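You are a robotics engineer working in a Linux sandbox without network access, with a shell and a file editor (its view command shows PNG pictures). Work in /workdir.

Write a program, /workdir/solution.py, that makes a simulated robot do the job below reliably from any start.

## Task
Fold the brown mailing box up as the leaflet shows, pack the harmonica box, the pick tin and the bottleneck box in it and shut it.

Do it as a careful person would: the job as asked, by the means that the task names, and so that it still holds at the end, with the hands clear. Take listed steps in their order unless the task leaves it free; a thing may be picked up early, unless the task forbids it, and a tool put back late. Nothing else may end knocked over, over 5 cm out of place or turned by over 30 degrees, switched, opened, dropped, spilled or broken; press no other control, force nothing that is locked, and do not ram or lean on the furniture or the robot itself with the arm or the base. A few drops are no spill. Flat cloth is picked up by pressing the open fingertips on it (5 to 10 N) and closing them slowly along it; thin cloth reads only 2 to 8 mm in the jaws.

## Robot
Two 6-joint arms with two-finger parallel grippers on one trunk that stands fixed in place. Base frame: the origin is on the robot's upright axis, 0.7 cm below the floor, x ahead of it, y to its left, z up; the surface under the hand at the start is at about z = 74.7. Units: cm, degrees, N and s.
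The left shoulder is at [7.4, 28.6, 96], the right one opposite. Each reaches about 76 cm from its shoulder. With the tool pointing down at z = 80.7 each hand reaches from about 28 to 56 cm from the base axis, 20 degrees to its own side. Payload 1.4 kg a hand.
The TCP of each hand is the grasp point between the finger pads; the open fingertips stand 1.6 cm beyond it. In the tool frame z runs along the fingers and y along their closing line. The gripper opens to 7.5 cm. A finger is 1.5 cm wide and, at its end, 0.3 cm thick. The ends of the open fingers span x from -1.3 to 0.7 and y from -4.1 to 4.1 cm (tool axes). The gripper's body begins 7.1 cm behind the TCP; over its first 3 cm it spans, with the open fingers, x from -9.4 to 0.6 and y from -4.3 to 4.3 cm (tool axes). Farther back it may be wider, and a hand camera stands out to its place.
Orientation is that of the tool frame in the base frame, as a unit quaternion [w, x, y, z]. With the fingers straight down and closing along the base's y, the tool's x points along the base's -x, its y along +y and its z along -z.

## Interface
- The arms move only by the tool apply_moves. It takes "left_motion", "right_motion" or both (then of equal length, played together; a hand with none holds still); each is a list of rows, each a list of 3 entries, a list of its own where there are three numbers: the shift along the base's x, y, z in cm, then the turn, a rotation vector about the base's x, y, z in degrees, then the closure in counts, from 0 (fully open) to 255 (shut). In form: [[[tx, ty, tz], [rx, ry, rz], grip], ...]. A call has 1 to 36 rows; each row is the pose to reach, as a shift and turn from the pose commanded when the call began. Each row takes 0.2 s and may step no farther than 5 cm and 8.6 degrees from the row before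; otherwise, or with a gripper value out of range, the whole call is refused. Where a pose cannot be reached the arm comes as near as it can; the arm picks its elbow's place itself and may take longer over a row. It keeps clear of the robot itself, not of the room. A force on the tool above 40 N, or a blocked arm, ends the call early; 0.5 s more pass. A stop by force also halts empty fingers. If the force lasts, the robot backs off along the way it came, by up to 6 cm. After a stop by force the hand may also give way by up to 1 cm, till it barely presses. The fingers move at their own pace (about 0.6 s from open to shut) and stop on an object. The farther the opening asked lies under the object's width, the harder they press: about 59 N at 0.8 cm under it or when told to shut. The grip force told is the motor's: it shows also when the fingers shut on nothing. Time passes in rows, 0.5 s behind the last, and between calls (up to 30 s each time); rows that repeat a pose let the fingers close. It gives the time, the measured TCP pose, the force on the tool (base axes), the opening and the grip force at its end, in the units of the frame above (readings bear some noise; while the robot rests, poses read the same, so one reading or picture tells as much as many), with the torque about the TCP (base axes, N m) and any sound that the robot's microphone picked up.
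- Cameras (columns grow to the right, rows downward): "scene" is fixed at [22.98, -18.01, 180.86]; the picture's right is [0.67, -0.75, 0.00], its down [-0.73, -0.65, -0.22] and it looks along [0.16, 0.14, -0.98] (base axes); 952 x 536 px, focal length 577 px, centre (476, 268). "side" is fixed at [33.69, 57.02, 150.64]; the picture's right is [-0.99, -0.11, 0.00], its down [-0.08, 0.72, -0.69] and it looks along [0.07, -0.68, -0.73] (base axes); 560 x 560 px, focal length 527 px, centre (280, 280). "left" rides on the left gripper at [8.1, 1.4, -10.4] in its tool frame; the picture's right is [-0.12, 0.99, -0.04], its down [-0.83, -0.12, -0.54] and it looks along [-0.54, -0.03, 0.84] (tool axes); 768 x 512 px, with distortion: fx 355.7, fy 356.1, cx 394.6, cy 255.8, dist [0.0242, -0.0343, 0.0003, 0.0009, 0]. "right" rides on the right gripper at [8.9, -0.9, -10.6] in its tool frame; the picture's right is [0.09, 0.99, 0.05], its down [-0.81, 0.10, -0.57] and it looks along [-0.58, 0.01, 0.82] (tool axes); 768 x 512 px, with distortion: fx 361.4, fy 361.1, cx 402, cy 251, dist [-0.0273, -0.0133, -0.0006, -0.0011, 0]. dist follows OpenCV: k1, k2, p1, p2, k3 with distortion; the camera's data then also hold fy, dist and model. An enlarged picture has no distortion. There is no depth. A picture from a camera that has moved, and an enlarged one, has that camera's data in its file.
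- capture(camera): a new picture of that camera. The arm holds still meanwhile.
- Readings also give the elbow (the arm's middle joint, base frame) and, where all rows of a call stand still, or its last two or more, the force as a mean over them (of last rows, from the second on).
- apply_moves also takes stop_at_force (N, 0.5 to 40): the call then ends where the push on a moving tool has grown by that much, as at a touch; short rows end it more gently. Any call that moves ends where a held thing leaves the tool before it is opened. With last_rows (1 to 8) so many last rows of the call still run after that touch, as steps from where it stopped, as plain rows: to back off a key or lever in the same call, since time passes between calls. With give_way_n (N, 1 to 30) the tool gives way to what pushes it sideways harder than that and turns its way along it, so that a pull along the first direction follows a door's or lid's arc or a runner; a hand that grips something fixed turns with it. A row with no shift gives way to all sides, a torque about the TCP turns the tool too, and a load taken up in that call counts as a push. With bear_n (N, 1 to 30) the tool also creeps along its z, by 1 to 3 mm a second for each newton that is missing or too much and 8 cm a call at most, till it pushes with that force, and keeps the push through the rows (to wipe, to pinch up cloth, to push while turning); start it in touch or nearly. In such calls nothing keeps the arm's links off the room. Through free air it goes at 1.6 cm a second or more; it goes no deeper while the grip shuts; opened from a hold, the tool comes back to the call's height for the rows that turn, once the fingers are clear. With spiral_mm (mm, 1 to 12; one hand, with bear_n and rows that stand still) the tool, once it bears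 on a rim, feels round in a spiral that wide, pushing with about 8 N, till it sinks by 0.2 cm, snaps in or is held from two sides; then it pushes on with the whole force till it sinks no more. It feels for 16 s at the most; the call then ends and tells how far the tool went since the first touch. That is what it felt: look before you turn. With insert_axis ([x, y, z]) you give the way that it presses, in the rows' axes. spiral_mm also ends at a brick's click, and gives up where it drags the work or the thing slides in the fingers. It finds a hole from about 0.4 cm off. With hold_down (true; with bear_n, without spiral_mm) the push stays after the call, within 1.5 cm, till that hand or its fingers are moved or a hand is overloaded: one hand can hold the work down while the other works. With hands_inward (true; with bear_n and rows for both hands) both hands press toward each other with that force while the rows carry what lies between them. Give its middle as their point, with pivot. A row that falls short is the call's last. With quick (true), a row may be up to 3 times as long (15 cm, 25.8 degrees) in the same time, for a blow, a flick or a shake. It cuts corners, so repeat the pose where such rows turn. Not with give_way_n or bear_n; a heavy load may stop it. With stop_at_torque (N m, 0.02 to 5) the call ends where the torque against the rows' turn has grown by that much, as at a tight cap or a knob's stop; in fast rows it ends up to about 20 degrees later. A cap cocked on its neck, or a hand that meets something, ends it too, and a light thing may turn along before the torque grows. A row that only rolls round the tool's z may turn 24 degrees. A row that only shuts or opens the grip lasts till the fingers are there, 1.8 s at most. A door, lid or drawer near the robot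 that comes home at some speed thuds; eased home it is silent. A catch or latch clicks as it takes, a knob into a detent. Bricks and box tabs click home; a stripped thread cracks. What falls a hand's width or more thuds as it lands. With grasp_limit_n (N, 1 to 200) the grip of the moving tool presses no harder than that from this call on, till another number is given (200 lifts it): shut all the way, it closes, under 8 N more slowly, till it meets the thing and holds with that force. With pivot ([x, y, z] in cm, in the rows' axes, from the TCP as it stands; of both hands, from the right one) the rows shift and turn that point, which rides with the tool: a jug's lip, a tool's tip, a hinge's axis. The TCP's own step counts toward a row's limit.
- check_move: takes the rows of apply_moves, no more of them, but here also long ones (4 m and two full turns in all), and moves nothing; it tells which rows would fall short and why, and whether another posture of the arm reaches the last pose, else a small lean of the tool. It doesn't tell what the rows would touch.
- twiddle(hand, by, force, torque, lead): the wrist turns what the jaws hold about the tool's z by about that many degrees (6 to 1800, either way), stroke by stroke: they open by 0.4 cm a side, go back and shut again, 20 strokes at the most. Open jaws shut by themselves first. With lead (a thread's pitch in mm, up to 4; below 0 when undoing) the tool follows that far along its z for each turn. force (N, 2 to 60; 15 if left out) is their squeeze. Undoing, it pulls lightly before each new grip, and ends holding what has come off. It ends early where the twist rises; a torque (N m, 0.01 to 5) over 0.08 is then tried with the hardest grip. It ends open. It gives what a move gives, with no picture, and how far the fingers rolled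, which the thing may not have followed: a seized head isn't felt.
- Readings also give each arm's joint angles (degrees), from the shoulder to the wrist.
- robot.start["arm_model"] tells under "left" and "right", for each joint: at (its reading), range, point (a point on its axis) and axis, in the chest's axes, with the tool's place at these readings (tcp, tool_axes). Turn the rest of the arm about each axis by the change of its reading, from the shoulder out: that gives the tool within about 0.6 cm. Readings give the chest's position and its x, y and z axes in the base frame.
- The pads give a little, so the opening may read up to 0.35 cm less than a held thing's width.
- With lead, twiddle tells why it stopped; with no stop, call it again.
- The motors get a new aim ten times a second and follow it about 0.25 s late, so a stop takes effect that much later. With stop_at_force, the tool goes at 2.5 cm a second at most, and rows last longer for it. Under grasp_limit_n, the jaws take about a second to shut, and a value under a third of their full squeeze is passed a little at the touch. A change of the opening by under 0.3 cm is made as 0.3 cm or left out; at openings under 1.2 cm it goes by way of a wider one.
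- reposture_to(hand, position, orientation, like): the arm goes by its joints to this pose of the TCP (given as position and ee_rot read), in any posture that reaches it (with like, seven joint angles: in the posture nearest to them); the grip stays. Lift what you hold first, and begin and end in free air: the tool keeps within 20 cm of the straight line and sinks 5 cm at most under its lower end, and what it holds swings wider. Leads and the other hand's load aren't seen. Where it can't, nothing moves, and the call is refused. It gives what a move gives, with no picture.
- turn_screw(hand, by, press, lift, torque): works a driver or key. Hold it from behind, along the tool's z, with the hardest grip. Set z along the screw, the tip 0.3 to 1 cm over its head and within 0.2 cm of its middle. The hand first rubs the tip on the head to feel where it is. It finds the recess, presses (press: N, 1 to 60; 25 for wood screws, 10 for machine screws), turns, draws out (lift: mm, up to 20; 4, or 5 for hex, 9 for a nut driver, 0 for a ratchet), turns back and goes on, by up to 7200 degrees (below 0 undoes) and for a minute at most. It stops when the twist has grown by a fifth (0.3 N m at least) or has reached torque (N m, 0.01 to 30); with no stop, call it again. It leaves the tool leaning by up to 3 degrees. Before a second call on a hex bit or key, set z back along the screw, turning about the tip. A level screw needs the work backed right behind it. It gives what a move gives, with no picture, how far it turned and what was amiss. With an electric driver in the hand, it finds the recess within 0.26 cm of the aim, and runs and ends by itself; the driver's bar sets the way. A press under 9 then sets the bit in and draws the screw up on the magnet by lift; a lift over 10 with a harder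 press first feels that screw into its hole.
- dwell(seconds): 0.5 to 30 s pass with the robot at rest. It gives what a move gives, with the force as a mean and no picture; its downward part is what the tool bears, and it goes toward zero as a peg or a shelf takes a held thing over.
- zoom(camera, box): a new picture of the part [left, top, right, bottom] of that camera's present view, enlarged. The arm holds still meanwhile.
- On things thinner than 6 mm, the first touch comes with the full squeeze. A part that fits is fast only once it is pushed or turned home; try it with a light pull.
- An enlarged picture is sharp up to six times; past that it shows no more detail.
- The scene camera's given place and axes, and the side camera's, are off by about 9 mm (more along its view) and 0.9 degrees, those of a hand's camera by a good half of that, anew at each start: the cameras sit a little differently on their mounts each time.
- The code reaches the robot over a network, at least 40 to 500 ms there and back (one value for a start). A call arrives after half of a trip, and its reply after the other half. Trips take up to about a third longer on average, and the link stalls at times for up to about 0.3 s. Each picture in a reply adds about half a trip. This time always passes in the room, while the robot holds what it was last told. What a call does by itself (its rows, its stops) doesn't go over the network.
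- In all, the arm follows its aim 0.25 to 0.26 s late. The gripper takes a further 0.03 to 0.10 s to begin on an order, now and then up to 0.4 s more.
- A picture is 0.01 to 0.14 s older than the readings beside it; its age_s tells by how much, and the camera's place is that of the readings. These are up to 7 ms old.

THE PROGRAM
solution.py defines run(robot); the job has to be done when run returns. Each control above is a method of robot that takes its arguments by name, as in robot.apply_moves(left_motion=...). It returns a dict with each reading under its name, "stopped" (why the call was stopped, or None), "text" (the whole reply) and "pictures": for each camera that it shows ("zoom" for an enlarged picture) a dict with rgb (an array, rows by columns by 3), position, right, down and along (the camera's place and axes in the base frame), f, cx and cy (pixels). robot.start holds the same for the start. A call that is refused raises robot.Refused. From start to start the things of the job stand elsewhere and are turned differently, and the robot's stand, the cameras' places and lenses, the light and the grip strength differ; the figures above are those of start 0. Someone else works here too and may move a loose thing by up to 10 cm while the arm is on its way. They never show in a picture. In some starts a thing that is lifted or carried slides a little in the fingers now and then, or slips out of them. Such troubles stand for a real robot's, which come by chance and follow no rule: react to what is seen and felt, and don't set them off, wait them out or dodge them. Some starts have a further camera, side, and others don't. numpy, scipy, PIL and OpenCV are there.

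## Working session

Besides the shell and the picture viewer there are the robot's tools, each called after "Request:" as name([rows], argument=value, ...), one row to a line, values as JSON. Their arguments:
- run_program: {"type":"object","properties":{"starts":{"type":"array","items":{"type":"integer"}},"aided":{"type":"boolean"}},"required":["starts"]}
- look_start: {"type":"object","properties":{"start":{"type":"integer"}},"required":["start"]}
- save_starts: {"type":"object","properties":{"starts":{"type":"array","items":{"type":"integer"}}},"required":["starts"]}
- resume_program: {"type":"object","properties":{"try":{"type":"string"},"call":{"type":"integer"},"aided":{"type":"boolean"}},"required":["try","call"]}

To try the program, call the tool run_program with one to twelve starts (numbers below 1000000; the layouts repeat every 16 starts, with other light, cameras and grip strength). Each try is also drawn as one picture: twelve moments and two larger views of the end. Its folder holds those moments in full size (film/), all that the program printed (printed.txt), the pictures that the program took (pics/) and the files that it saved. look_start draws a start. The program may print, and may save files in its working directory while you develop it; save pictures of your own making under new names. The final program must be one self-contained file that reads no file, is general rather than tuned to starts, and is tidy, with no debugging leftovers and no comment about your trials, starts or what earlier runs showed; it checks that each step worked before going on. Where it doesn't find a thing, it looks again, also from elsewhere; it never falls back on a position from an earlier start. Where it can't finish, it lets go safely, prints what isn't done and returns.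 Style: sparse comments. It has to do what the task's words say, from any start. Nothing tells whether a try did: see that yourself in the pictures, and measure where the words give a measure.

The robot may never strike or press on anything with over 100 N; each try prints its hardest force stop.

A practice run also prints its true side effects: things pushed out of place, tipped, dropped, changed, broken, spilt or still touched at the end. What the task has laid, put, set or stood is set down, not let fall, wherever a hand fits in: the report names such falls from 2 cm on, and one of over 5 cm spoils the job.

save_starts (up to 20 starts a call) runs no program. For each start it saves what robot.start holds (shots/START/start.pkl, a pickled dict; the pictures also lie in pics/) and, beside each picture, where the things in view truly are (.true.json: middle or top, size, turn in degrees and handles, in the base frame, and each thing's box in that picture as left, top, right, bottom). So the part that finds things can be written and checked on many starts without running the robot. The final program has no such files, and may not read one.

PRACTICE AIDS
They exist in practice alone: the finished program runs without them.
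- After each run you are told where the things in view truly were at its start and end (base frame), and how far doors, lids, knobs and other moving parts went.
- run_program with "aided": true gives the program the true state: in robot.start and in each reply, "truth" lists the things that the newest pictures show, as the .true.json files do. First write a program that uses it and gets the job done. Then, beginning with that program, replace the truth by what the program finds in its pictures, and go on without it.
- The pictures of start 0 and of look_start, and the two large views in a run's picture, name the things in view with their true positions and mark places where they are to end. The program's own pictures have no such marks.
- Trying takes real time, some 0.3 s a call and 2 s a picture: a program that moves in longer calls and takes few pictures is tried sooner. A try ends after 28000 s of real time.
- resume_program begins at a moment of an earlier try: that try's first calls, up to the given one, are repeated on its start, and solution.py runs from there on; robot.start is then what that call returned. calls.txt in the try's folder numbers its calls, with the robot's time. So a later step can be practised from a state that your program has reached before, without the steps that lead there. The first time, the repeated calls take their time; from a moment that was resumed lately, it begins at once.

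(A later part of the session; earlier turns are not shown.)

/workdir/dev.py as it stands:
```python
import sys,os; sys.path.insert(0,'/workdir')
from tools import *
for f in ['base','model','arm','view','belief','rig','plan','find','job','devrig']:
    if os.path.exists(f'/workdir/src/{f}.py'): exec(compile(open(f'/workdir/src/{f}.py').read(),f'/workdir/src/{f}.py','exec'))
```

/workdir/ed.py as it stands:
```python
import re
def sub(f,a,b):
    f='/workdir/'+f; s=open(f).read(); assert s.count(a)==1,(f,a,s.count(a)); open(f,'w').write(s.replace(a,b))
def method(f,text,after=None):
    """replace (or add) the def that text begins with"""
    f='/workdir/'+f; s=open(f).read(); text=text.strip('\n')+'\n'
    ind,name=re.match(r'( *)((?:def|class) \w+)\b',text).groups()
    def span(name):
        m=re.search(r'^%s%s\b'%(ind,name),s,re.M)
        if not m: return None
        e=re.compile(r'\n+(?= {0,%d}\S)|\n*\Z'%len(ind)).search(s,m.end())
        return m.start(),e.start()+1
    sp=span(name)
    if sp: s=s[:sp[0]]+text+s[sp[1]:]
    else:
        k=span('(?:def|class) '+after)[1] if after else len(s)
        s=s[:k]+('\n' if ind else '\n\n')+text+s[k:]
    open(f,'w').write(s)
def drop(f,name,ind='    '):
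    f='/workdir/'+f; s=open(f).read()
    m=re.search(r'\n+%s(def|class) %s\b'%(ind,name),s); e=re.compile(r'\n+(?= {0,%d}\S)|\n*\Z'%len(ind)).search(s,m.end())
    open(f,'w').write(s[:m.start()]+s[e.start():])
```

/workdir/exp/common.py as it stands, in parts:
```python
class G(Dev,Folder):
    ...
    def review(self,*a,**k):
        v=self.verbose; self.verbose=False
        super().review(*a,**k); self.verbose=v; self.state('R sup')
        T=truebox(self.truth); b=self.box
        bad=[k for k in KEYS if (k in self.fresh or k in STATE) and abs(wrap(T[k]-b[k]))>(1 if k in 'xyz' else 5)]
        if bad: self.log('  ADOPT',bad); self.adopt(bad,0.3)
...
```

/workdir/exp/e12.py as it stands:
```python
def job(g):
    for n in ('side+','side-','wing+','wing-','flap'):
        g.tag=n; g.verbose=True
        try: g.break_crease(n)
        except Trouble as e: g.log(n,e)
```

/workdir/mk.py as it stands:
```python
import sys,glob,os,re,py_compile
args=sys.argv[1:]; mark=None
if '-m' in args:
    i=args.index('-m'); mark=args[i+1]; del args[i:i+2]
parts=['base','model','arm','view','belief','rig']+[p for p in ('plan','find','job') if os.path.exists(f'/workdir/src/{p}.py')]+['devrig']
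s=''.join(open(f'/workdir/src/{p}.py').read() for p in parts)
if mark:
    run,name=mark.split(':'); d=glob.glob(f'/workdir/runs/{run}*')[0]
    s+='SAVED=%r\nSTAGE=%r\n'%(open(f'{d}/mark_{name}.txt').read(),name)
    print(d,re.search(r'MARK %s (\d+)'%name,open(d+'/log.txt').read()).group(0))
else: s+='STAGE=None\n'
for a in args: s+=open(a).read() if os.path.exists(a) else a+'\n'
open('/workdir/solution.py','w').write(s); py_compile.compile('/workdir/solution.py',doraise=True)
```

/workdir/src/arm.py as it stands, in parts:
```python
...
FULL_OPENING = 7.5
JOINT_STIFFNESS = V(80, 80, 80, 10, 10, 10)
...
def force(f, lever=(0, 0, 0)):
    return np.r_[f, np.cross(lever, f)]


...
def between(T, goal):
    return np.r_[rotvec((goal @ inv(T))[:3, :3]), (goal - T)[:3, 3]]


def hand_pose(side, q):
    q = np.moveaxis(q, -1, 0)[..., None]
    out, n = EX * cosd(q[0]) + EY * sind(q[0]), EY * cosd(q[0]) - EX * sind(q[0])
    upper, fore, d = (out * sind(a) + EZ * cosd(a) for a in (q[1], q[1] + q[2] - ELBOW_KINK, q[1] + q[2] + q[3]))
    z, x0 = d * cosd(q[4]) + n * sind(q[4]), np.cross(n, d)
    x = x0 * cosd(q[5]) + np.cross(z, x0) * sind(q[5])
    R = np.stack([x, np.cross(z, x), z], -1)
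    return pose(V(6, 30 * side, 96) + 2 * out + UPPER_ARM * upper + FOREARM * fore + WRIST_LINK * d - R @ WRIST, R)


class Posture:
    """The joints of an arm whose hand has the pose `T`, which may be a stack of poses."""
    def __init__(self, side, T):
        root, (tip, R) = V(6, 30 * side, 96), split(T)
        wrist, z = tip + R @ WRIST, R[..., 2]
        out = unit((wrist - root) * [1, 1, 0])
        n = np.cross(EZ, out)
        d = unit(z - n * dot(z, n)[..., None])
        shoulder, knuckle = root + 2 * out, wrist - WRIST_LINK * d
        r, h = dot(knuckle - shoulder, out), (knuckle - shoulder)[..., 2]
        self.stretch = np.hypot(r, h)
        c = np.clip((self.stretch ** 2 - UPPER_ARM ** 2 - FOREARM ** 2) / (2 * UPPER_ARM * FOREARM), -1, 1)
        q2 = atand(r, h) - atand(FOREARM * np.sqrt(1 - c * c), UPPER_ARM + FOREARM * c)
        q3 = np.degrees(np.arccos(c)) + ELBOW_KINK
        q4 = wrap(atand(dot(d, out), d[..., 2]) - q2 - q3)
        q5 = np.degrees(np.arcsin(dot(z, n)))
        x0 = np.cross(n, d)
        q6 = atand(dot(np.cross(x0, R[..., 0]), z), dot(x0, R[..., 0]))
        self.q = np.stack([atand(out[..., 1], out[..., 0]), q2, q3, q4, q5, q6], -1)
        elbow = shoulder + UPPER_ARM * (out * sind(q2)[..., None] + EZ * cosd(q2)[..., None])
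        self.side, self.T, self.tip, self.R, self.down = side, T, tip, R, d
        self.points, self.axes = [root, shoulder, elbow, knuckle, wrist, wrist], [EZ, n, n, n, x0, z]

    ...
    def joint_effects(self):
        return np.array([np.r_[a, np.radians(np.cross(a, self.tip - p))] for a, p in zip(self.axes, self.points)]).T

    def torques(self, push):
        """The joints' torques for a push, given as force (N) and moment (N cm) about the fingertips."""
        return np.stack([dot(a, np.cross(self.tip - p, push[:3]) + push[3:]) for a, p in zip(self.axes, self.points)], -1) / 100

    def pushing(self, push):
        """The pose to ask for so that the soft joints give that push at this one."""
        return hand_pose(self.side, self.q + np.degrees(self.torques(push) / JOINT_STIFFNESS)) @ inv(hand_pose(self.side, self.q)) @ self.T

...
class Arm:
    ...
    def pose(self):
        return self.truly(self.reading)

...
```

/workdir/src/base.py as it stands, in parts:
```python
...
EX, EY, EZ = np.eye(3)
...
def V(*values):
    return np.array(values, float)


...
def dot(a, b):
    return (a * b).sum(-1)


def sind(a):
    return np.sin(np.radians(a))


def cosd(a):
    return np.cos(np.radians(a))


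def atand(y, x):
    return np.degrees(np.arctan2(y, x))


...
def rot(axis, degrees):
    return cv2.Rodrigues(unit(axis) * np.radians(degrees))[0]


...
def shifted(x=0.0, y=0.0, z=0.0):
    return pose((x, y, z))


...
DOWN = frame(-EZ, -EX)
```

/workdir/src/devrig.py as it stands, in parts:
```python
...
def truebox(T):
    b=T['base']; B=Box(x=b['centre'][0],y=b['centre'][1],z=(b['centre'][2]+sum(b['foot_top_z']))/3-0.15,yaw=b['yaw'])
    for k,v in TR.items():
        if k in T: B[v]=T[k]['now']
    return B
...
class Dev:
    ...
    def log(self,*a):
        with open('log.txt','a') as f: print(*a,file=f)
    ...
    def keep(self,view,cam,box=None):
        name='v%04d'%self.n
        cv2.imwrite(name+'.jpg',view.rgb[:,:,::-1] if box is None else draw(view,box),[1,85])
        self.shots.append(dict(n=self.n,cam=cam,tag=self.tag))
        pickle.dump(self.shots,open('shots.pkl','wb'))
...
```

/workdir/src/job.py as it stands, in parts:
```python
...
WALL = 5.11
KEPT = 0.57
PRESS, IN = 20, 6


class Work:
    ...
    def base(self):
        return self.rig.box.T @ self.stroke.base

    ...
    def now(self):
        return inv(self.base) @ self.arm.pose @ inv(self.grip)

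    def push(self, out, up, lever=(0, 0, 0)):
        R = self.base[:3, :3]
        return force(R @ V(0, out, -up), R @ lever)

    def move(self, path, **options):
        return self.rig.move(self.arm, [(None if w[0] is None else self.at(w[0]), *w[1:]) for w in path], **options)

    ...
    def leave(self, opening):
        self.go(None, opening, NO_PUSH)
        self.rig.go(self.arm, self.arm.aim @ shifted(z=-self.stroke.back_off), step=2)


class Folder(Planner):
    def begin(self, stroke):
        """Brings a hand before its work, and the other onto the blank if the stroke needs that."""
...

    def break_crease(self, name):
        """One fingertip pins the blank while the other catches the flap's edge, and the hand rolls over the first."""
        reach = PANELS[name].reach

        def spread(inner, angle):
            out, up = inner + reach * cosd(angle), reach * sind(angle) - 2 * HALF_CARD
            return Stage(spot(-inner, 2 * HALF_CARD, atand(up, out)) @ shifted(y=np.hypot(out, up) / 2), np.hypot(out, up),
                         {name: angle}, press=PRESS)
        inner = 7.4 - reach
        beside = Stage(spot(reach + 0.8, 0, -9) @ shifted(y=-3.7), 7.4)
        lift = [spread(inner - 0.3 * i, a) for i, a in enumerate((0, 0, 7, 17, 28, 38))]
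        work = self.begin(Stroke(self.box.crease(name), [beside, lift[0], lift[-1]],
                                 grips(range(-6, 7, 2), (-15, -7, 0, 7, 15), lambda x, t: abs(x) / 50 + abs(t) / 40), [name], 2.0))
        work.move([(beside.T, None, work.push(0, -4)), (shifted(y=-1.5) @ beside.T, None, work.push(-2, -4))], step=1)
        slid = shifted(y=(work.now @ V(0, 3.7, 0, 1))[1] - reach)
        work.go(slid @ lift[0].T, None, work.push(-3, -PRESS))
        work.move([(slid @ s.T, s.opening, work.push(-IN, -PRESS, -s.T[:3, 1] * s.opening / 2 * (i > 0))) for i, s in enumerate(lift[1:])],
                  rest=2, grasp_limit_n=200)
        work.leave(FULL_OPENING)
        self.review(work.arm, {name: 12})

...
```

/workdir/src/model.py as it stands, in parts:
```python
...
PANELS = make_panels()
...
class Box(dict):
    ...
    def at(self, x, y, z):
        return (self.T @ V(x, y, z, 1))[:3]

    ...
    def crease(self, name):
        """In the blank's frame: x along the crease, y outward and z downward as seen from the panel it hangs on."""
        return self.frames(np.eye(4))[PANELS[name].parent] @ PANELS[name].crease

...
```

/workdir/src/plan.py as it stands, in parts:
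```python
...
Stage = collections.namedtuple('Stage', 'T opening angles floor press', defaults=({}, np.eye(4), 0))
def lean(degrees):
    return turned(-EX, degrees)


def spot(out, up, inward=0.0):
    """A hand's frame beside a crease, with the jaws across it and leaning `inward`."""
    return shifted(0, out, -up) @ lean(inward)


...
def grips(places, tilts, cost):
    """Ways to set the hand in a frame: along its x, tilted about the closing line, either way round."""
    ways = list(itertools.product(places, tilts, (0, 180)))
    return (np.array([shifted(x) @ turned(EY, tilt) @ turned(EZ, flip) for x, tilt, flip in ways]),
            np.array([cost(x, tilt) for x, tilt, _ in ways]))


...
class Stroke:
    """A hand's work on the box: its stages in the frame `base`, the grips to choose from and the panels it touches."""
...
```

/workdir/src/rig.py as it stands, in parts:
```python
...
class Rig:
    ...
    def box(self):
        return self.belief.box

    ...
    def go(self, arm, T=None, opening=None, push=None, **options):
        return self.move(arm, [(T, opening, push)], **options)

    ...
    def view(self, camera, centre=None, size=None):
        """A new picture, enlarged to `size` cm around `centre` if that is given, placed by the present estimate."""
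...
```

```bash
cd /workdir && for r in 014 015 016 020; do ./lg $r | cut -c1-130 | grep -v " sup" | head -34; done 2>/dev/null | head -120; ./lg 028 | cut -c1-150 | head -24
```

```text
runs/014_start4
   !! [28] None ['right hand out of reach, approached as far as the arm can: row 12 (row 12: the arm would meet the other arm; sho
   !! [30] None ['right hand out of reach, approached as far as the arm can: row 1 (row 1: the arm would meet the other arm; short
[30] pad8 down:   | L[4.5 0.1 -0.3] F[-1 1 21] | R[-13.0 -12.1 12.4] F[-1 -1 0]
   !! [31] None ['right hand out of reach, approached as far as the arm can: row 1 (row 1: the arm would meet the other arm; short
[31] pad8 touch:   | L[4.5 0.1 -0.3] F[1 1 22] | R[-13.0 -12.1 12.4] F[-0 -1 -1]
[32] pad8 push:   | L[4.5 0.1 -0.3] F[-0 1 21] | R[-8.8 -10.9 12.6] F[-2 -1 0]
[35] pad8 fz 1.0:   | L[4.5 0.1 -0.3] F[1 1 22] | R[-8.6 -10.8 12.7] F[-1 -1 -1]
[36] pad8 end snap:   | L[4.5 0.1 -0.3] F[1 1 22] | R[-8.6 -10.8 12.7] F[-1 -1 -1]
   !! [37] None ['right hand out of reach, approached as far as the arm can: row 1 (row 1: the arm would meet the other arm; short
[38] rel snap:   | L[4.5 0.1 -0.3] F[-0 0 22] | R[-8.6 -10.8 12.7] F[-0 1 -1]
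   !! [39] None ['right hand out of reach, approached as far as the arm can: row 1 (row 1: the arm would meet the other arm; short
   !! [41] None ['right hand out of reach, approached as far as the arm can: row 1 (row 1: the arm would meet the other arm; short
[41] pad55 down:   | L[4.5 0.1 -0.3] F[0 1 21] | R[-8.5 -10.8 12.7] F[-1 -1 -1]
   !! [42] None ['right hand out of reach, approached as far as the arm can: row 1 (row 1: the arm would meet the other arm; short
[42] pad55 touch:   | L[4.5 0.1 -0.3] F[-1 1 21] | R[-8.5 -10.8 12.7] F[-1 -1 -0]
[43] pad55 push:   | L[4.5 0.1 -0.3] F[0 1 22] | R[-4.3 -9.9 13.7] F[-2 -2 -0]
[46] pad55 fz 1.0:   | L[4.5 0.1 -0.3] F[0 1 22] | R[-3.9 -9.7 14.0] F[-0 0 -1]
[47] pad55 end snap:   | L[4.5 0.1 -0.3] F[0 1 22] | R[-3.9 -9.7 14.0] F[-0 0 -1]
   !! [48] None ['right hand out of reach, approached as far as the arm can: row 1 (row 1: the arm would meet the other arm; short
[49] rel snap:   | L[4.5 0.1 -0.3] F[-0 -0 21] | R[-4.2 -9.2 13.9] F[-2 -4 -1]
   !! [50] None ['right hand out of reach, approached as far as the arm can: row 1 (row 1: the arm would meet the other arm; short
   !! [52] None ['right hand out of reach, approached as far as the arm can: row 1 (row 1: the arm would meet the other arm; short
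[52] shut10 down:   | L[4.5 0.1 -0.3] F[-1 0 22] | R[-4.2 -9.2 13.9] F[-2 -2 -1]
   !! [53] None ['right hand out of reach, approached as far as the arm can: row 1 (row 1: the arm would meet the other arm; short
[53] shut10 touch:   | L[4.5 0.1 -0.3] F[-0 -1 22] | R[-4.2 -9.2 13.9] F[-0 -1 0]
[54] shut10 push:   | L[4.5 0.1 -0.3] F[-0 1 22] | R[-0.4 -8.8 15.3] F[-2 -3 -1]
[57] shut10 fz 1.0:   | L[4.5 0.1 -0.3] F[-0 1 22] | R[0.1 -8.5 15.6] F[1 1 -0]
[58] shut10 end snap:   | L[4.5 0.1 -0.3] F[-0 1 22] | R[0.1 -8.5 15.6] F[1 1 -0]
   !! [59] None ['right hand out of reach, approached as far as the arm can: row 1 (row 1: the arm would meet the other arm; short
[60] rel snap:   | L[4.5 0.1 -0.3] F[2 1 22] | R[-0.7 -7.8 15.4] F[2 1 1]
   !! [61] None ['right hand out of reach, approached as far as the arm can: row 1 (row 1: the arm would meet the other arm; short
   !! [63] None ['right hand out of reach, approached as far as the arm can: row 1 (row 1: the arm would meet the other arm; short
[63] back30 down:   | L[4.5 0.1 -0.3] F[1 0 22] | R[-0.8 -7.9 15.2] F[-0 0 1]
runs/015_start4
[30] front down:   | L[-0.1 6.9 0.0] F[-0 1 15] | R[-0.2 -20.1 0.5] F[1 -1 4]
[31] front touch:   | L[-0.2 6.9 0.0] F[-1 1 15] | R[-0.1 -18.6 0.5] F[-3 -2 3]
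[34] front push:   | L[-0.1 6.9 0.0] F[-1 1 16] | R[-0.1 -18.4 0.6] F[-2 -7 1]
[39] front up:  F=4 T=3 I=2 | L[-0.1 6.9 0.0] F[-1 1 16] | R[-0.1 -18.3 1.8] F[-0 -6 -2]
[40] up snap:  F=4 T=3 I=2 | L[-0.1 6.9 0.0] F[-1 1 16] | R[-0.1 -18.3 1.8] F[-0 -6 -2]
[41] up up:  T=1 I=1 | L[-0.1 6.9 0.0] F[-1 1 17] | R[0.5 -16.5 4.3] F[2 -0 -2]
[42] up2 snap:  T=1 I=1 | L[-0.1 6.9 0.0] F[-1 1 17] | R[0.5 -16.5 4.3] F[2 -0 -2]
[43] up2 rel:  T=1 I=1 | L[-0.1 6.9 0.0] F[-1 1 16] | R[-0.1 -20.5 3.3] F[2 1 -1]
[44] rel snap:  T=1 I=1 | L[-0.1 6.9 0.0] F[-1 1 16] | R[-0.1 -20.5 3.3] F[2 1 -1]
MARK one 46
runs/016_start4
[30] push 6 touch:   | L[5.0 0.3 -0.1] F[1 0 16] | R[-12.6 0.0 0.8] F[-3 -3 2]
[31] push 6 push:   | L[5.0 0.3 -0.1] F[1 -0 15] | R[-12.3 -0.1 0.9] F[-6 -3 1]
[32] push 6 a 5:   | L[5.0 0.3 -0.1] F[1 -0 16] | R[-12.3 -0.1 1.0] F[-6 -1 -1]
[33] push 6 a 10:   | L[5.1 0.3 -0.1] F[1 -1 16] | R[-12.3 -0.1 1.0] F[-6 2 -1]
[34] push 6 a 15:   | L[5.0 0.3 -0.1] F[1 -1 17] | R[-10.1 -0.3 2.2] F[0 0 -1]
[35] push 6 a 20:   | L[5.1 0.3 -0.1] F[1 0 17] | R[-9.6 0.0 3.0] F[-1 -0 0]
[36] push 6 rel:   | L[5.1 0.3 -0.1] F[1 -0 16] | R[-11.4 -0.1 3.6] F[1 3 -1]
[39] push 6 touch:   | L[5.0 0.3 -0.1] F[1 -1 16] | R[-12.8 0.1 0.8] F[-3 -3 4]
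[40] push 6 push:   | L[5.0 0.3 -0.1] F[1 -0 15] | R[-12.3 0.1 0.9] F[-7 -3 1]
[41] push 6 a 5:   | L[5.0 0.3 -0.1] F[-0 -1 14] | R[-12.3 0.1 1.0] F[-5 1 -1]
[42] push 6 a 10:  S-=1 | L[5.1 0.3 -0.1] F[1 -0 16] | R[-12.3 0.1 1.1] F[-6 2 -1]
[43] push 6 a 15:  S-=2 | L[5.1 0.3 -0.1] F[2 -0 15] | R[-12.3 0.1 1.2] F[-5 2 -2]
[44] push 6 a 20:  S-=5 | L[5.1 0.3 -0.1] F[2 -0 15] | R[-12.2 0.1 1.4] F[-6 -0 -2]
[45] push 6 a 25:  S-=6 | L[5.1 0.3 -0.1] F[1 -0 16] | R[-12.2 0.1 1.5] F[-5 1 -2]
[46] push 6 a 30:   | L[5.1 0.3 -0.1] F[1 -0 16] | R[-9.5 -0.3 3.0] F[1 1 -1]
[47] push 6 rel:   | L[5.1 0.3 -0.1] F[1 0 16] | R[-11.4 -0.4 3.7] F[0 0 -1]
[50] push 6 touch:   | L[5.1 0.3 -0.1] F[1 0 16] | R[-12.6 0.1 0.9] F[-2 -3 2]
[51] push 6 push:   | L[5.1 0.3 -0.1] F[1 -0 15] | R[-12.3 -0.0 1.0] F[-6 -0 -0]
[52] push 6 a 5:  S-=1 | L[5.1 0.3 -0.1] F[2 -0 15] | R[-12.3 -0.0 1.1] F[-6 0 -2]
[53] push 6 a 10:  S-=1 | L[5.1 0.3 -0.1] F[2 0 16] | R[-12.3 -0.0 1.1] F[-5 1 -1]
[54] push 6 a 15:  S-=2 | L[5.1 0.3 -0.1] F[1 0 16] | R[-12.3 -0.1 1.2] F[-6 0 -1]
[55] push 6 a 20:  S-=5 | L[5.1 0.3 -0.1] F[1 0 14] | R[-12.2 -0.1 1.4] F[-5 -0 -2]
[56] push 6 a 25:   | L[5.1 0.3 -0.1] F[1 -0 16] | R[-9.8 -0.7 2.7] F[-1 -0 -2]
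[57] push 6 rel:   | L[5.1 0.2 -0.1] F[1 0 16] | R[-11.7 -0.8 3.4] F[0 -0 -1]
[60] push 6 touch:   | L[5.1 0.3 -0.1] F[2 -1 16] | R[-13.2 0.0 0.8] F[-4 -1 3]
[61] push 6 push:   | L[5.1 0.3 -0.1] F[1 -0 15] | R[-12.3 -0.1 0.9] F[-7 -4 3]
[62] push 6 a 5:  S-=1 | L[5.1 0.3 -0.1] F[2 -1 16] | R[-12.2 -0.1 1.1] F[-6 -1 -0]
[63] push 6 a 10:  S-=2 | L[5.1 0.3 -0.1] F[2 -1 15] | R[-12.2 -0.1 1.1] F[-7 -1 -2]
[64] push 6 a 15:  S-=2 | L[5.1 0.3 -0.1] F[2 -0 15] | R[-12.2 -0.1 1.2] F[-5 0 -2]
[65] push 6 a 20:  S-=1 | L[5.1 0.3 -0.1] F[1 -0 17] | R[-10.1 -0.7 2.3] F[-1 1 -2]
[66] push 6 a 25:  S-=1 | L[5.1 0.3 -0.1] F[2 -1 16] | R[-9.4 0.1 3.3] F[-0 -1 0]
[67] push 6 rel:  S-=1 | L[5.1 0.3 -0.1] F[2 -0 17] | R[-11.3 -0.1 4.0] F[1 2 -2]
[70] rel10 snap:  S-=1 | L[5.1 0.3 -0.1] F[1 -0 17] | R[-13.7 0.4 3.6] F[1 1 -0]
runs/020_start14
fingers True [-0.    0.01  0.01  0.41  0.29 -0.55]
fingers True [-0.24 -0.19 -0.14  0.41  0.26 -0.59]
fingers True [ 0.06 -0.01 -0.05 -0.4  -0.35  0.99]
fingers True [-0.08 -0.27 -0.11 -0.41 -0.36  0.95]
[ 0.12 -0.2  -0.12  0.66 -0.89 -1.54  0.02  0.04  0.25  0.24  0.22  0.03 -0.   -0.11  0.01  0.03 -0.02 -0.15 -0.88  0.07 -0.13  0.
 -0.44 -0.29 -0.13  0.48  0.26 -0.67  0.57  0.03 -0.08 -0.38 -0.34  0.93 -0.56  0.28  0.27  0.56 -0.14 -0.99  0.45 -0.24 -0.63 -0.
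MARK boot 26
[ -8.3   19.79 141.32   5.1   -9.51 -56.04]
[32] tilt 0.50 push 7 push:   | L[10.3 0.8 1.7] F[10 2 8] | R[-2.8 0.7 -0.5] F[-2 5 21]
[33] tilt 0.50 push 7 a 25:   | L[5.9 -1.2 5.8] F[-3 -2 -2] | R[-2.8 0.7 -0.5] F[-2 6 20]
[34] tilt 0.50 push 7 dwell:   | L[5.8 -1.2 5.9] F[-1 -1 -0] | R[-2.8 0.7 -0.5] F[-2 5 21]
[35] tilt 0.50 push 7 dwell:   | L[5.8 -1.2 5.9] F[-1 -1 0] | R[-2.8 0.7 -0.5] F[-2 5 21]
[36] tilt 0.50 push 7 rel:   | L[7.7 -1.0 6.8] F[0 1 -2] | R[-2.8 0.7 -0.5] F[-2 5 20]
[41] tilt 0.30 push 7 push:   | L[10.0 0.7 1.0] F[9 2 3] | R[-2.8 0.7 -0.5] F[-2 5 20]
[42] tilt 0.30 push 7 a 25:   | L[7.5 0.0 3.2] F[1 1 0] | R[-2.8 0.7 -0.5] F[-1 4 21]
[43] tilt 0.30 push 7 dwell:   | L[5.4 -1.0 4.1] F[-1 -2 -3] | R[-2.8 0.7 -0.5] F[-2 5 21]
[44] tilt 0.30 push 7 dwell:   | L[5.4 -1.0 4.2] F[-1 -2 -3] | R[-2.8 0.7 -0.5] F[-2 5 20]
[45] tilt 0.30 push 7 rel:   | L[7.3 -0.9 5.4] F[1 2 0] | R[-2.8 0.7 -0.5] F[-2 5 21]
[50] tilt 0.15 push 7 push:   | L[9.8 0.5 0.4] F[11 2 7] | R[-2.8 0.6 -0.5] F[-2 5 20]
[51] tilt 0.15 push 7 a 25:  S+=10 | L[9.7 0.5 1.4] F[10 -0 -7] | R[-2.8 0.6 -0.5] F[-2 5 22]
[52] tilt 0.15 push 7 dwell:  S+=10 | L[9.7 0.5 1.4] F[7 -1 -4] | R[-2.8 0.6 -0.5] F[-2 5 21]
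[53] tilt 0.15 push 7 dwell:  S+=10 | L[9.7 0.5 1.4] F[7 -1 -3] | R[-2.8 0.6 -0.5] F[-3 5 21]
[54] tilt 0.15 push 7 rel:   | L[11.5 0.6 2.3] F[-2 -1 -1] | R[-2.8 0.6 -0.5] F[-2 5 21]
[59] tilt 0.15 push 9 push:   | L[9.7 0.8 0.4] F[13 2 7] | R[-2.8 0.6 -0.5] F[-2 5 20]
[60] tilt 0.15 push 9 a 40:   | L[4.8 -0.6 3.9] F[1 -0 -2] | R[-2.8 0.6 -0.5] F[-2 7 20]
[61] tilt 0.15 push 9 dwell:   | L[3.6 -1.0 4.5] F[1 -0 -1] | R[-2.8 0.6 -0.5] F[-2 5 21]
[62] tilt 0.15 push 9 dwell:   | L[3.6 -1.0 4.5] F[0 -0 -1] | R[-2.8 0.6 -0.5] F[-2 5 20]
[63] tilt 0.15 push 9 rel:   | L[5.5 -0.8 5.6] F[2 1 -0] | R[-2.8 0.6 -0.5] F[-2 5 20]
[68] tilt 0.30 push 9 push:   | L[9.8 0.6 1.3] F[14 2 7] | R[-2.8 0.6 -0.5] F[-2 4 20]
[69] tilt 0.30 push 9 a 40:   | L[3.8 -1.0 6.0] F[3 2 -0] | R[-2.7 0.6 -0.5] F[-2 4 22]
[70] tilt 0.30 push 9 dwell:   | L[3.8 -1.0 6.0] F[1 -0 -1] | R[-2.7 0.6 -0.5] F[-2 4 20]
[71] tilt 0.30 push 9 dwell:   | L[3.8 -1.0 6.0] F[0 -0 -1] | R[-2.7 0.6 -0.5] F[-2 4 20]
[72] tilt 0.30 push 9 rel:   | L[5.8 -0.7 7.1] F[2 2 -0] | R[-2.7 0.6 -0.5] F[-2 5 20]
runs/028_start10
[5] cal r sup 0.81: box 38.5 14.1 164 (+0.0 +0.0 +0.0 -0)  | R[0.2 2.8 12.6] F[4 12 -2] w7.5
[9] cal r sup 0.82: box 38.5 14.1 164 (+0.0 +0.0 +0.0 -0)  | R[-0.1 3.3 8.5] F[1 8 -1] w0.0
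[11] cal r sup 0.85: box 38.5 14.1 164 (+0.0 +0.0 +0.0 +0)  | R[0.1 3.0 5.6] F[0 -1 0] w0.0
[16] cal l sup 0.81: box 38.5 14.1 164 (+0.0 +0.0 +0.0 +0)  | L[0.2 2.6 12.2] F[3 -0 -0] w7.5
[20] cal l sup 0.75: box 38.5 14.1 164 (+0.0 +0.0 +0.0 +0)  | L[0.1 3.2 9.0] F[-1 -0 1] w0.0
[22] cal l sup 0.83: box 38.5 14.1 164 (+0.0 +0.0 +0.0 +0)  | L[-0.0 3.0 5.8] F[-2 0 -4] w0.0
[23] cal s sup 0.76: box 38.5 14.1 164 (+0.0 +0.0 +0.0 +0)  | L[-0.0 3.0 5.8] F[-2 0 -4] w0.0
[24] cal s sup 0.72: box 38.5 14.1 164 (+0.0 +0.0 +0.0 +0)  | L[-0.0 3.0 5.8] F[-2 0 -4] w0.0
MARK boot 25
  choose 1.00 ('left', np.float64(0.0), 0)  0.0s
[27] break l sup 0.55: box 38.5 14.1 164 (+0.0 +0.0 +0.0 +0)  | L[11.3 -0.3 2.3] F[-0 1 4] w6.6
[30] break :   | L[11.6 0.1 -0.2] F[2 -0 28] w6.5
[31] break :   | L[11.3 0.1 -0.1] F[3 1 25] w5.3
[32] break :  S+=34 | L[11.3 -0.2 1.3] F[2 0 23] w4.7
[33] break :  S+=10 | L[12.0 -0.2 2.1] F[5 -1 1] w7.5
[34] break :  S+=10 | L[9.8 0.1 3.0] F[-4 2 -4] w7.5
[35] break s sup 0.76: box 38.8 14.0 164 (+0.0 -0.1 +0.0 -1) S+=10 | L[10.2 0.2 3.0] F[-4 2 -4] w7.5
[36] break s sup 0.77: box 38.8 14.0 164 (+0.1 -0.1 +0.0 -1) S+=10 | L[10.2 0.1 3.0] F[-4 2 -4] w7.5
[37] break l sup 0.76: box 38.8 14.0 164 (+0.0 -0.1 +0.0 -0) S+=10 | L[10.2 0.0 3.1] F[-4 2 -4] w7.5
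  choose 1.00 ('left', np.float64(0.0), 0)  0.0s
[39] stand l sup 0.73: box 38.8 14.0 164 (+0.0 -0.1 +0.0 -0) S+=10 | L[10.8 0.0 2.9] F[0 0 3] w7.2
[41] stand :  S+=10 | L[11.2 -0.1 0.0] F[2 -0 2] w5.4
[42] stand :  S+=34 | L[11.4 -0.1 1.7] F[4 -0 14] w1.6
```

```bash
cd /workdir && python3 - <<'E'
from ed import *
method('src/job.py','''
    def break_crease(self, name):
        """One fingertip pins the blank while the other catches the flap's edge, and the hand rolls over the first."""
        reach = PANELS[name].reach
        astride = Stage(spot(reach + 0.7, 0, -3) @ shifted(y=-FULL_OPENING / 2), FULL_OPENING, press=PRESS)
        last = Stage(spot(0, 0.3, 32) @ shifted(y=reach / 2), reach, {name: 35}, press=PRESS)
        work = self.begin(Stroke(self.box.crease(name), [astride, last],
                                 grips(range(-6, 7, 2), (-15, -7, 0, 7, 15), lambda x, t: abs(x) / 50 + abs(t) / 40), [name], 1.6))
        work.move([(astride.T,), (None, None, work.push(0, -PRESS))], step=1)
        outer = work.now[1, 3] + FULL_OPENING / 2 - 0.3
        rows = []
        for angle, over in zip((-3, -3, 4, 11, 18, 25, 32), (1.3, 1.0, 0.7, 0.4, 0.1, -0.2, -0.5)):
            width = reach + over
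            rows.append((shifted(work.now[0, 3]) @ spot(outer - width, 0.3, angle) @ shifted(y=width / 2), width,
                         work.push(0, -PRESS, -lean(angle)[:3, 1] * width / 2 * (angle > 0))))
        work.move(rows, rest=3, turn=8, grasp_limit_n=200)
        work.leave(FULL_OPENING)
        self.review(work.arm, {name: 12})
''')
sub('src/job.py',"PRESS, IN = 20, 6\n","PRESS = 24\n")
E
python3 mk.py -m 034:boot exp/common.py exp/e12.py && ./py dry.py 7
```

```text
/workdir/runs/034_start7 MARK boot 25
== 7
  choose 0.95 left x-6 t15  0.0s
  choose 1.00 left x0 t0  0.0s
  choose 0.03 right x-6 t7  0.0s
  choose 1.00 right x0 t0  0.0s
  choose 1.00 right x2 t0  0.0s
```

Request:
resume_program(try="034_start7", call=25, aided=true)

```text
start 7: the program ran to its end; ended at 120 s after 40 calls; force stops 0; side effects: none; picture: runs/035_start7/film.png
truly, at the start (base frame, cm): brown mailing box middle [36.7, 19.4, 73.7], turned 170.0 degrees; harmonica box middle [66.9, 11.5, 75.8], turned 157.0 degrees; brown mailing box inside top [36.7, 19.2, 73.9], turned 170.0 degrees; pick tin middle [66.4, 4.9, 75.6], turned 166.0 degrees; bottleneck box middle [61.2, -2.2, 76.0], turned 83.0 degrees; teal band t-shirt middle [32.4, -41.2, 76.7], its own corners (two of the hem, then the upper outer ends) [[24.5, -41.4, 73.7], [31.7, -40.8, 73.7], [37.0, -51.3, 73.7], [27.2, -33.4, 73.7]], the middle of its top edge [40.7, -43.8, 74.1], 20% lying open; brown mailing box right side middle [25.6, 21.2, 73.7], turned to 0.0 degrees (shut 90.0, open 0.0); brown mailing box front wall middle [38.7, 30.9, 73.7], turned to -0.0 degrees (shut 90.0, open 0.0); brown mailing box right front ear middle [27.6, 32.8, 73.7], turned to -0.0 degrees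 (shut 90.0, open 0.0); brown mailing box wall top middle [39.1, 33.8, 73.7], turned to -0.0 degrees (shut 90.0, open 0.0); brown mailing box inner wall middle [39.6, 36.6, 73.7], turned to 0.0 degrees (shut 90.0, open 0.0); brown mailing box back wall middle [34.7, 7.8, 73.7], turned to -0.0 degrees (shut 90.0, open 0.0); brown mailing box right back ear middle [23.7, 9.7, 73.7], turned to 0.0 degrees (shut 90.0, open 0.0); brown mailing box left side middle [47.8, 17.5, 73.7], turned to 0.0 degrees (shut 90.0, open 0.0); brown mailing box left front ear middle [49.7, 29.1, 73.7], turned to -0.0 degrees (shut 90.0, open 0.0); brown mailing box left back ear middle [45.8, 6.0, 73.7], turned to 0.0 degrees (shut 90.0, open 0.0)
truly, at the end (base frame, cm): brown mailing box middle [37.7, 18.3, 73.7], turned 168.0 degrees; harmonica box middle [66.9, 11.5, 75.8], turned 157.0 degrees; brown mailing box inside top [37.7, 18.1, 73.9], turned 168.0 degrees; pick tin middle [66.4, 4.9, 75.6], turned 166.0 degrees; bottleneck box middle [61.2, -2.2, 76.0], turned 83.0 degrees; brown mailing box lid flap middle [31.0, -14.7, 73.7], turned to 0.1 degrees (shut 90.0, open 0.0); brown mailing box lid middle [33.1, -4.2, 73.7], turned to -0.0 degrees (shut 90.0, open 0.0); brown mailing box left lid wing middle [43.1, -6.5, 73.7], turned to 0.1 degrees (shut 90.0, open 0.0); brown mailing box right lid wing middle [23.1, -2.5, 73.7], turned to 0.0 degrees (shut 90.0, open 0.0); brown mailing box back wall middle [35.4, 6.8, 73.7], turned to -0.0 degrees (shut 90.0, open 0.0); brown mailing box left back ear middle [46.4, 4.6, 73.7], turned to 0.0 degrees (shut 90.0, open 0.0); brown mailing box right back ear middle [24.4, 9.1, 73.7], turned to 0.1 degrees (shut 90.0, open 0.0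); teal band t-shirt middle [32.4, -41.2, 76.7], its own corners (two of the hem, then the upper outer ends) [[24.5, -41.4, 73.7], [31.7, -40.8, 73.7], [37.0, -51.3, 73.7], [27.2, -33.4, 73.7]], the middle of its top edge [40.7, -43.8, 74.1], 20% lying open; brown mailing box left side middle [48.7, 16.0, 73.7], turned to 0.0 degrees (shut 90.0, open 0.0); brown mailing box right side middle [26.7, 20.5, 73.7], turned to 0.1 degrees (shut 90.0, open 0.0); order board middle [63.9, 5.5, 74.0], turned -27.0 degrees
truly, parts that move: brown mailing box right side turns from 90 (shut) to 0 (open) degrees: 0 at the start, 0 to 0.1 on the way, 0.1 at the end; brown mailing box front wall turns from 90 (shut) to 0 (open) degrees: -0 at the start, -0 to 0.1 on the way, 0.1 at the end; brown mailing box right front ear turns from 90 (shut) to 0 (open) degrees: -0 at the start, -0 to 0.1 on the way, 0 at the end; brown mailing box wall top turns from 90 (shut) to 0 (open) degrees: -0 at the start, -0 to -0 on the way, -0 at the end; brown mailing box inner wall turns from 90 (shut) to 0 (open) degrees: 0 at the start, 0 to 0 on the way, -0 at the end; brown mailing box back wall turns from 90 (shut) to 0 (open) degrees: -0 at the start, -0 to -0 on the way, -0 at the end; brown mailing box right back ear turns from 90 (shut) to 0 (open) degrees: 0 at the start, 0 to 0.1 on the way, 0.1 at the end; brown mailing box left side turns from 90 (shut) to 0 (open) degrees: 0 at the start, 0 to 0 on the way, 0 at the end
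```

```bash
cd /workdir && ./lg
```

```text
runs/035_start7
  choose 0.95 left x-6 t15  0.0s
[29] side+ :   | L[9.7 -3.1 1.1] F[2 2 2] w7.5
[30] side+ :   | L[8.2 -0.1 1.5] F[5 -2 16] w4.6
[31] side+ :   | L[10.2 -2.2 2.3] F[-1 -1 2] w7.5
[32] side+ :   | L[9.8 -3.4 2.9] F[-0 1 -2] w7.5
[35] side+ R sup: box 36.7 20.3 170 (-0.0 +0.1 +0.0 -1)  | L[9.7 -2.2 2.9] F[-0 1 -2] w7.5
  choose 1.00 left x0 t0  0.0s
[39] side- :   | L[-10.4 0.6 0.0] F[3 -5 18] w7.5
[40] side- :   | L[-10.2 0.8 1.1] F[-3 -5 21] w4.5
[41] side- :   | L[-11.7 0.5 2.3] F[1 -1 2] w7.5
[42] side- :   | L[-10.3 0.7 2.8] F[-4 0 -1] w7.5
[45] side- R sup: box 36.7 20.3 170 (-0.0 +0.0 +0.0 -1)  | L[-10.3 0.6 2.8] F[-4 0 -1] w7.5
  choose 0.00 None  0.0s
wing+ no hand reaches
  choose 1.00 right x0 t0  0.0s
[47] wing- :   | R[-9.4 24.1 2.2] F[0 0 1] w7.5
[50] wing- :   | R[-9.4 24.6 -0.1] F[-2 -7 20] w7.5
[51] wing- :   | R[-11.2 28.6 1.7] F[1 -3 11] w3.6
[52] wing- :   | R[-11.7 26.1 2.4] F[-1 2 2] w7.5
[53] wing- :   | R[-10.1 24.9 2.7] F[-4 -6 -3] w7.5
[54] wing- s sup 0.43: box 37.8 18.1 168 (+0.1 +0.9 +0.0 +0) W-=0(15) | R[-9.2 23.7 2.7] F[-4 -6 -3] w7.5
[55] wing- s sup 0.40: box 37.8 18.1 168 (+0.1 +0.9 +0.0 +0) W-=0(17) | R[-9.1 23.7 2.7] F[-4 -6 -3] w7.5
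[56] wing- r sup 0.34 BAD: box 37.8 18.1 168 (+0.1 +0.9 +0.0 +0) W-=0(17) | R[-9.1 23.7 2.7] F[-4 -6 -3] w7.5
[56] wing- R sup: box 37.8 18.1 168 (+0.1 +0.9 +0.0 +0) W-=0(17) | R[-9.1 23.7 2.7] F[-4 -6 -3] w7.5
  ADOPT ['wing-']
  choose 1.00 right x2 t0  0.0s
[58] flap r sup 0.47: box 37.8 18.1 168 (+0.1 +0.9 +0.0 +0)  | R[-2.1 32.8 2.1] F[-0 0 2] w7.5
[59] flap :   | R[-1.8 32.5 0.4] F[-0 3 24] w7.5
[60] flap :   | R[-1.9 33.4 1.2] F[4 1 24] w3.9
[61] flap :   | R[-1.8 34.6 2.3] F[1 3 2] w7.5
[62] flap :   | R[-2.0 33.0 2.9] F[-2 -1 -0] w7.5
[65] flap R sup: box 37.7 18.3 168 (-0.0 +0.0 +0.0 +0)  | R[-2.2 32.3 2.9] F[-2 -1 -0] w7.5
```

```bash
cd /workdir && python3 - <<'E'
from ed import *
sub('src/arm.py',"d * cosd(q[4]) + n * sind(q[4])","d * cosd(q[4]) - n * sind(q[4])")
sub('src/arm.py',"q5 = np.degrees(np.arcsin(dot(z, n)))","q5 = -np.degrees(np.arcsin(dot(z, n)))")
E
cat > tmp/t.py <<'E'
from dev import *
T=pose((35,10,75),rot(EX,25)@rot(EZ,40)@DOWN); P=Posture(1,T); f=force(V(1,2,-5),V(1,0,0))
print(between(T,P.pushing(f))); print(P.joint_effects() @ np.degrees(P.torques(f) / JOINT_STIFFNESS)); print(np.abs(hand_pose(1,P.q)-T).max())
E
./py tmp/t.py; sed -i 's/ @ inv(hand_pose(self.side, self.q)) @ self.T//' src/arm.py; python3 mk.py -m 034:boot exp/common.py exp/e12.py
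```

```text
[ 1.47 -0.55  0.32  0.27  0.85 -1.02]
[ 1.47 -0.55  0.33  0.29  0.84 -1.03]
1.4210854715202004e-14
/workdir/runs/034_start7 MARK boot 25
```

Request:
resume_program(try="034_start7", call=25, aided=true)

```text
start 7: the program ran to its end; ended at 119 s after 40 calls; force stops 0; side effects: none; picture: runs/036_start7/film.png
truly, at the start (base frame, cm): brown mailing box middle [36.7, 19.4, 73.7], turned 170.0 degrees; harmonica box middle [66.9, 11.5, 75.8], turned 157.0 degrees; brown mailing box inside top [36.7, 19.2, 73.9], turned 170.0 degrees; pick tin middle [66.4, 4.9, 75.6], turned 166.0 degrees; bottleneck box middle [61.2, -2.2, 76.0], turned 83.0 degrees; teal band t-shirt middle [32.4, -41.2, 76.7], its own corners (two of the hem, then the upper outer ends) [[24.5, -41.4, 73.7], [31.7, -40.8, 73.7], [37.0, -51.3, 73.7], [27.2, -33.4, 73.7]], the middle of its top edge [40.7, -43.8, 74.1], 20% lying open; brown mailing box right side middle [25.6, 21.2, 73.7], turned to 0.0 degrees (shut 90.0, open 0.0); brown mailing box front wall middle [38.7, 30.9, 73.7], turned to -0.0 degrees (shut 90.0, open 0.0); brown mailing box right front ear middle [27.6, 32.8, 73.7], turned to -0.0 degrees (shut 90.0, open 0.0); brown mailing box wall top middle [39.1, 33.8, 73.7], turned to -0.0 degrees (shut 90.0, open 0.0); brown mailing box inner wall middle [39.6, 36.6, 73.7], turned to 0.0 degrees (shut 90.0, open 0.0); brown mailing box back wall middle [34.7, 7.8, 73.7], turned to -0.0 degrees (shut 90.0, open 0.0); brown mailing box right back ear middle [23.7, 9.7, 73.7], turned to 0.0 degrees (shut 90.0, open 0.0); brown mailing box left side middle [47.8, 17.5, 73.7], turned to 0.0 degrees (shut 90.0, open 0.0); brown mailing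 box left front ear middle [49.7, 29.1, 73.7], turned to -0.0 degrees (shut 90.0, open 0.0); brown mailing box left back ear middle [45.8, 6.0, 73.7], turned to 0.0 degrees (shut 90.0, open 0.0)
truly, at the end (base frame, cm): brown mailing box middle [36.4, 19.5, 73.7], turned 170.0 degrees; harmonica box middle [66.9, 11.5, 75.8], turned 157.0 degrees; brown mailing box inside top [36.4, 19.4, 73.9], turned 170.0 degrees; pick tin middle [66.4, 4.9, 75.6], turned 166.0 degrees; bottleneck box middle [61.2, -2.2, 76.0], turned 83.0 degrees; brown mailing box lid flap middle [30.4, -13.6, 73.7], turned to 0.3 degrees (shut 90.0, open 0.0); brown mailing box lid middle [32.3, -3.0, 73.7], turned to -0.0 degrees (shut 90.0, open 0.0); brown mailing box left lid wing middle [42.3, -5.2, 73.7], turned to 0.8 degrees (shut 90.0, open 0.0); brown mailing box right lid wing middle [22.2, -1.5, 73.7], turned to 0.1 degrees (shut 90.0, open 0.0); brown mailing box back wall middle [34.3, 8.0, 73.7], turned to -0.0 degrees (shut 90.0, open 0.0); brown mailing box left back ear middle [45.3, 6.1, 73.7], turned to 0.1 degrees (shut 90.0, open 0.0); brown mailing box right back ear middle [23.3, 10.0, 73.7], turned to 0.0 degrees (shut 90.0, open 0.0); teal band t-shirt middle [32.4, -41.2, 76.7], its own corners (two of the hem, then the upper outer ends) [[24.5, -41.4, 73.7], [31.7, -40.8, 73.7], [37.0, -51.3, 73.7], [27.2, -33.4, 73.7]], the middle of its top edge [40.7, -43.8, 74.1], 20% lying open; brown mailing box left side middle [47.4, 17.5, 73.7], turned to 0.1 degrees (shut 90.0, open 0.0); brown mailing box right front ear middle [27.5, 33.1, 73.7], turned to 0.5 degrees (shut 90.0, open 0.0); order board middle [63.9, 5.5, 74.0], turned -27.0 degrees
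truly, parts that move: brown mailing box right side turns from 90 (shut) to 0 (open) degrees: 0 at the start, 0 to 0.1 on the way, 0 at the end; brown mailing box front wall turns from 90 (shut) to 0 (open) degrees: -0 at the start, -0 to 0.1 on the way, 0.1 at the end; brown mailing box right front ear turns from 90 (shut) to 0 (open) degrees: -0 at the start, -0 to 0.5 on the way, 0.5 at the end; brown mailing box wall top turns from 90 (shut) to 0 (open) degrees: -0 at the start, -0 to -0 on the way, -0 at the end; brown mailing box inner wall turns from 90 (shut) to 0 (open) degrees: 0 at the start, 0 to 0 on the way, -0 at the end; brown mailing box back wall turns from 90 (shut) to 0 (open) degrees: -0 at the start, -0.1 to -0 on the way, -0 at the end; brown mailing box right back ear turns from 90 (shut) to 0 (open) degrees: 0 at the start, 0 to 0 on the way, 0 at the end; brown mailing box left side turns from 90 (shut) to 0 (open) degrees: 0 at the start, 0 to 0.1 on the way, 0.1 at the end
```

```bash
cd /workdir && ./lg
```

```text
runs/036_start7
  choose 0.89 left x-6 t15  0.0s
[29] side+ :   | L[11.0 -6.5 -0.0] F[3 -0 23] w7.5
[30] side+ :   | L[11.0 -6.5 1.4] F[2 0 25] w4.8
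[31] side+ :   | L[11.9 -6.5 2.3] F[-1 -3 1] w7.5
[32] side+ :   | L[11.2 -6.8 2.8] F[0 1 -1] w7.5
[35] side+ R sup: box 36.5 19.4 170 (-0.0 +0.1 +0.0 -0)  | L[11.1 -6.7 2.9] F[0 1 -1] w7.5
  choose 1.00 left x0 t0  0.0s
[39] side- :   | L[-10.5 -0.0 -0.1] F[-1 -1 21] w7.5
[40] side- :   | L[-10.1 -0.2 0.9] F[-2 -1 23] w4.8
[41] side- :   | L[-11.8 -0.1 2.5] F[0 1 1] w7.5
[42] side- :   | L[-10.4 -0.1 2.7] F[-2 -0 -2] w7.5
[45] side- R sup: box 36.5 19.4 170 (-0.0 +0.1 +0.0 +0)  | L[-10.4 -0.1 2.7] F[-2 -0 -2] w7.5
  choose 0.00 None  0.0s
wing+ no hand reaches
  choose 1.00 right x0 t0  0.0s
[47] wing- :   | R[-9.4 24.2 2.2] F[0 2 1] w7.5
[50] wing- :   | R[-9.4 24.4 -0.1] F[2 0 20] w7.4
[51] wing- :  W-=1 | R[-9.4 24.2 0.9] F[1 -2 24] w3.6
[52] wing- :  W-=1 | R[-10.9 24.1 2.3] F[-1 -4 2] w7.5
[53] wing- :  W-=1 | R[-9.9 24.7 2.4] F[-1 0 -2] w7.5
[56] wing- R sup: box 36.4 19.5 170 (-0.0 +0.1 +0.0 -1) W-=1 | R[-10.4 24.7 2.4] F[-1 0 -2] w7.5
  choose 1.00 right x4 t0  0.0s
[59] flap :  W-=1 | R[-4.0 33.1 -0.1] F[-1 -2 22] w7.5
[60] flap :  W-=1 | R[-3.9 33.4 1.1] F[2 2 24] w3.9
[61] flap :  W-=1 | R[-4.0 34.8 2.2] F[2 3 3] w7.5
[62] flap :  W-=1 | R[-4.0 33.7 2.8] F[1 1 0] w7.5
[65] flap R sup: box 36.4 19.5 170 (-0.0 +0.1 +0.0 -0) W-=1 | R[-3.9 33.7 2.8] F[1 1 0] w7.5
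```

```bash
cd /workdir && cat > exp/e13.py <<'E'
def job(g):
    name='side-'; reach=WALL
    astride = Stage(spot(reach + 0.7, 0, -3) @ shifted(y=-FULL_OPENING / 2), FULL_OPENING, press=PRESS)
    last = Stage(spot(0, 0.3, 32) @ shifted(y=reach / 2), reach, {name: 35}, press=PRESS)
    work = g.begin(Stroke(g.box.crease(name), [astride, last], grips([0], [0], lambda x, t: 0), [name], 1.6))
    A=work.arm
    def rec(tag):
        g.tag=tag; r=g.reply; gf=r[A.name+'_grip_force']; M=V(*r[A.name+'_moment'])@work.base[:3,:3]
        v=g.view(A.name,g.box.at(-11,0,0.5),9); g.keep(v,A.name); T=truebox(g.truth); N=work.now
        g.log(tag,'S=%.1f'%T[name],'dx %.1f'%(inv(work.base)@T.T@work.stroke.base)[1,3],'w %.2f gf %.0f'%(A.opening,gf),'in',(N@V(0,-A.opening/2,0,1))[1:3],'out',(N@V(0,A.opening/2,0,1))[1:3],'roll %.1f'%atand(-N[2,1],N[1,1]),'F',np.round(A.force@work.base[:3,:3]),'M %.2f'%M[0])
    work.move([(astride.T,), (None, None, work.push(0, -PRESS))], step=1); rec('press')
    outer = work.now[1, 3] + FULL_OPENING / 2 - 0.3
    for angle, over in zip((-3,-3, -3, 0,4, 11, 18, 25), (1.8,1.3, 1.0,1.0, 0.7, 0.4, 0.1, -0.2)):
        width = reach + over
        work.go(shifted(work.now[0, 3]) @ spot(outer - width, 0.3, angle) @ shifted(y=width / 2), width,
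                     work.push(0, -PRESS, -lean(angle)[:3, 1] * width / 2 * (angle >= 0))); rec('%d %.1f'%(angle,width))
E
python3 mk.py -m 034:boot exp/common.py exp/e13.py
```

```text
/workdir/runs/034_start7 MARK boot 25
```

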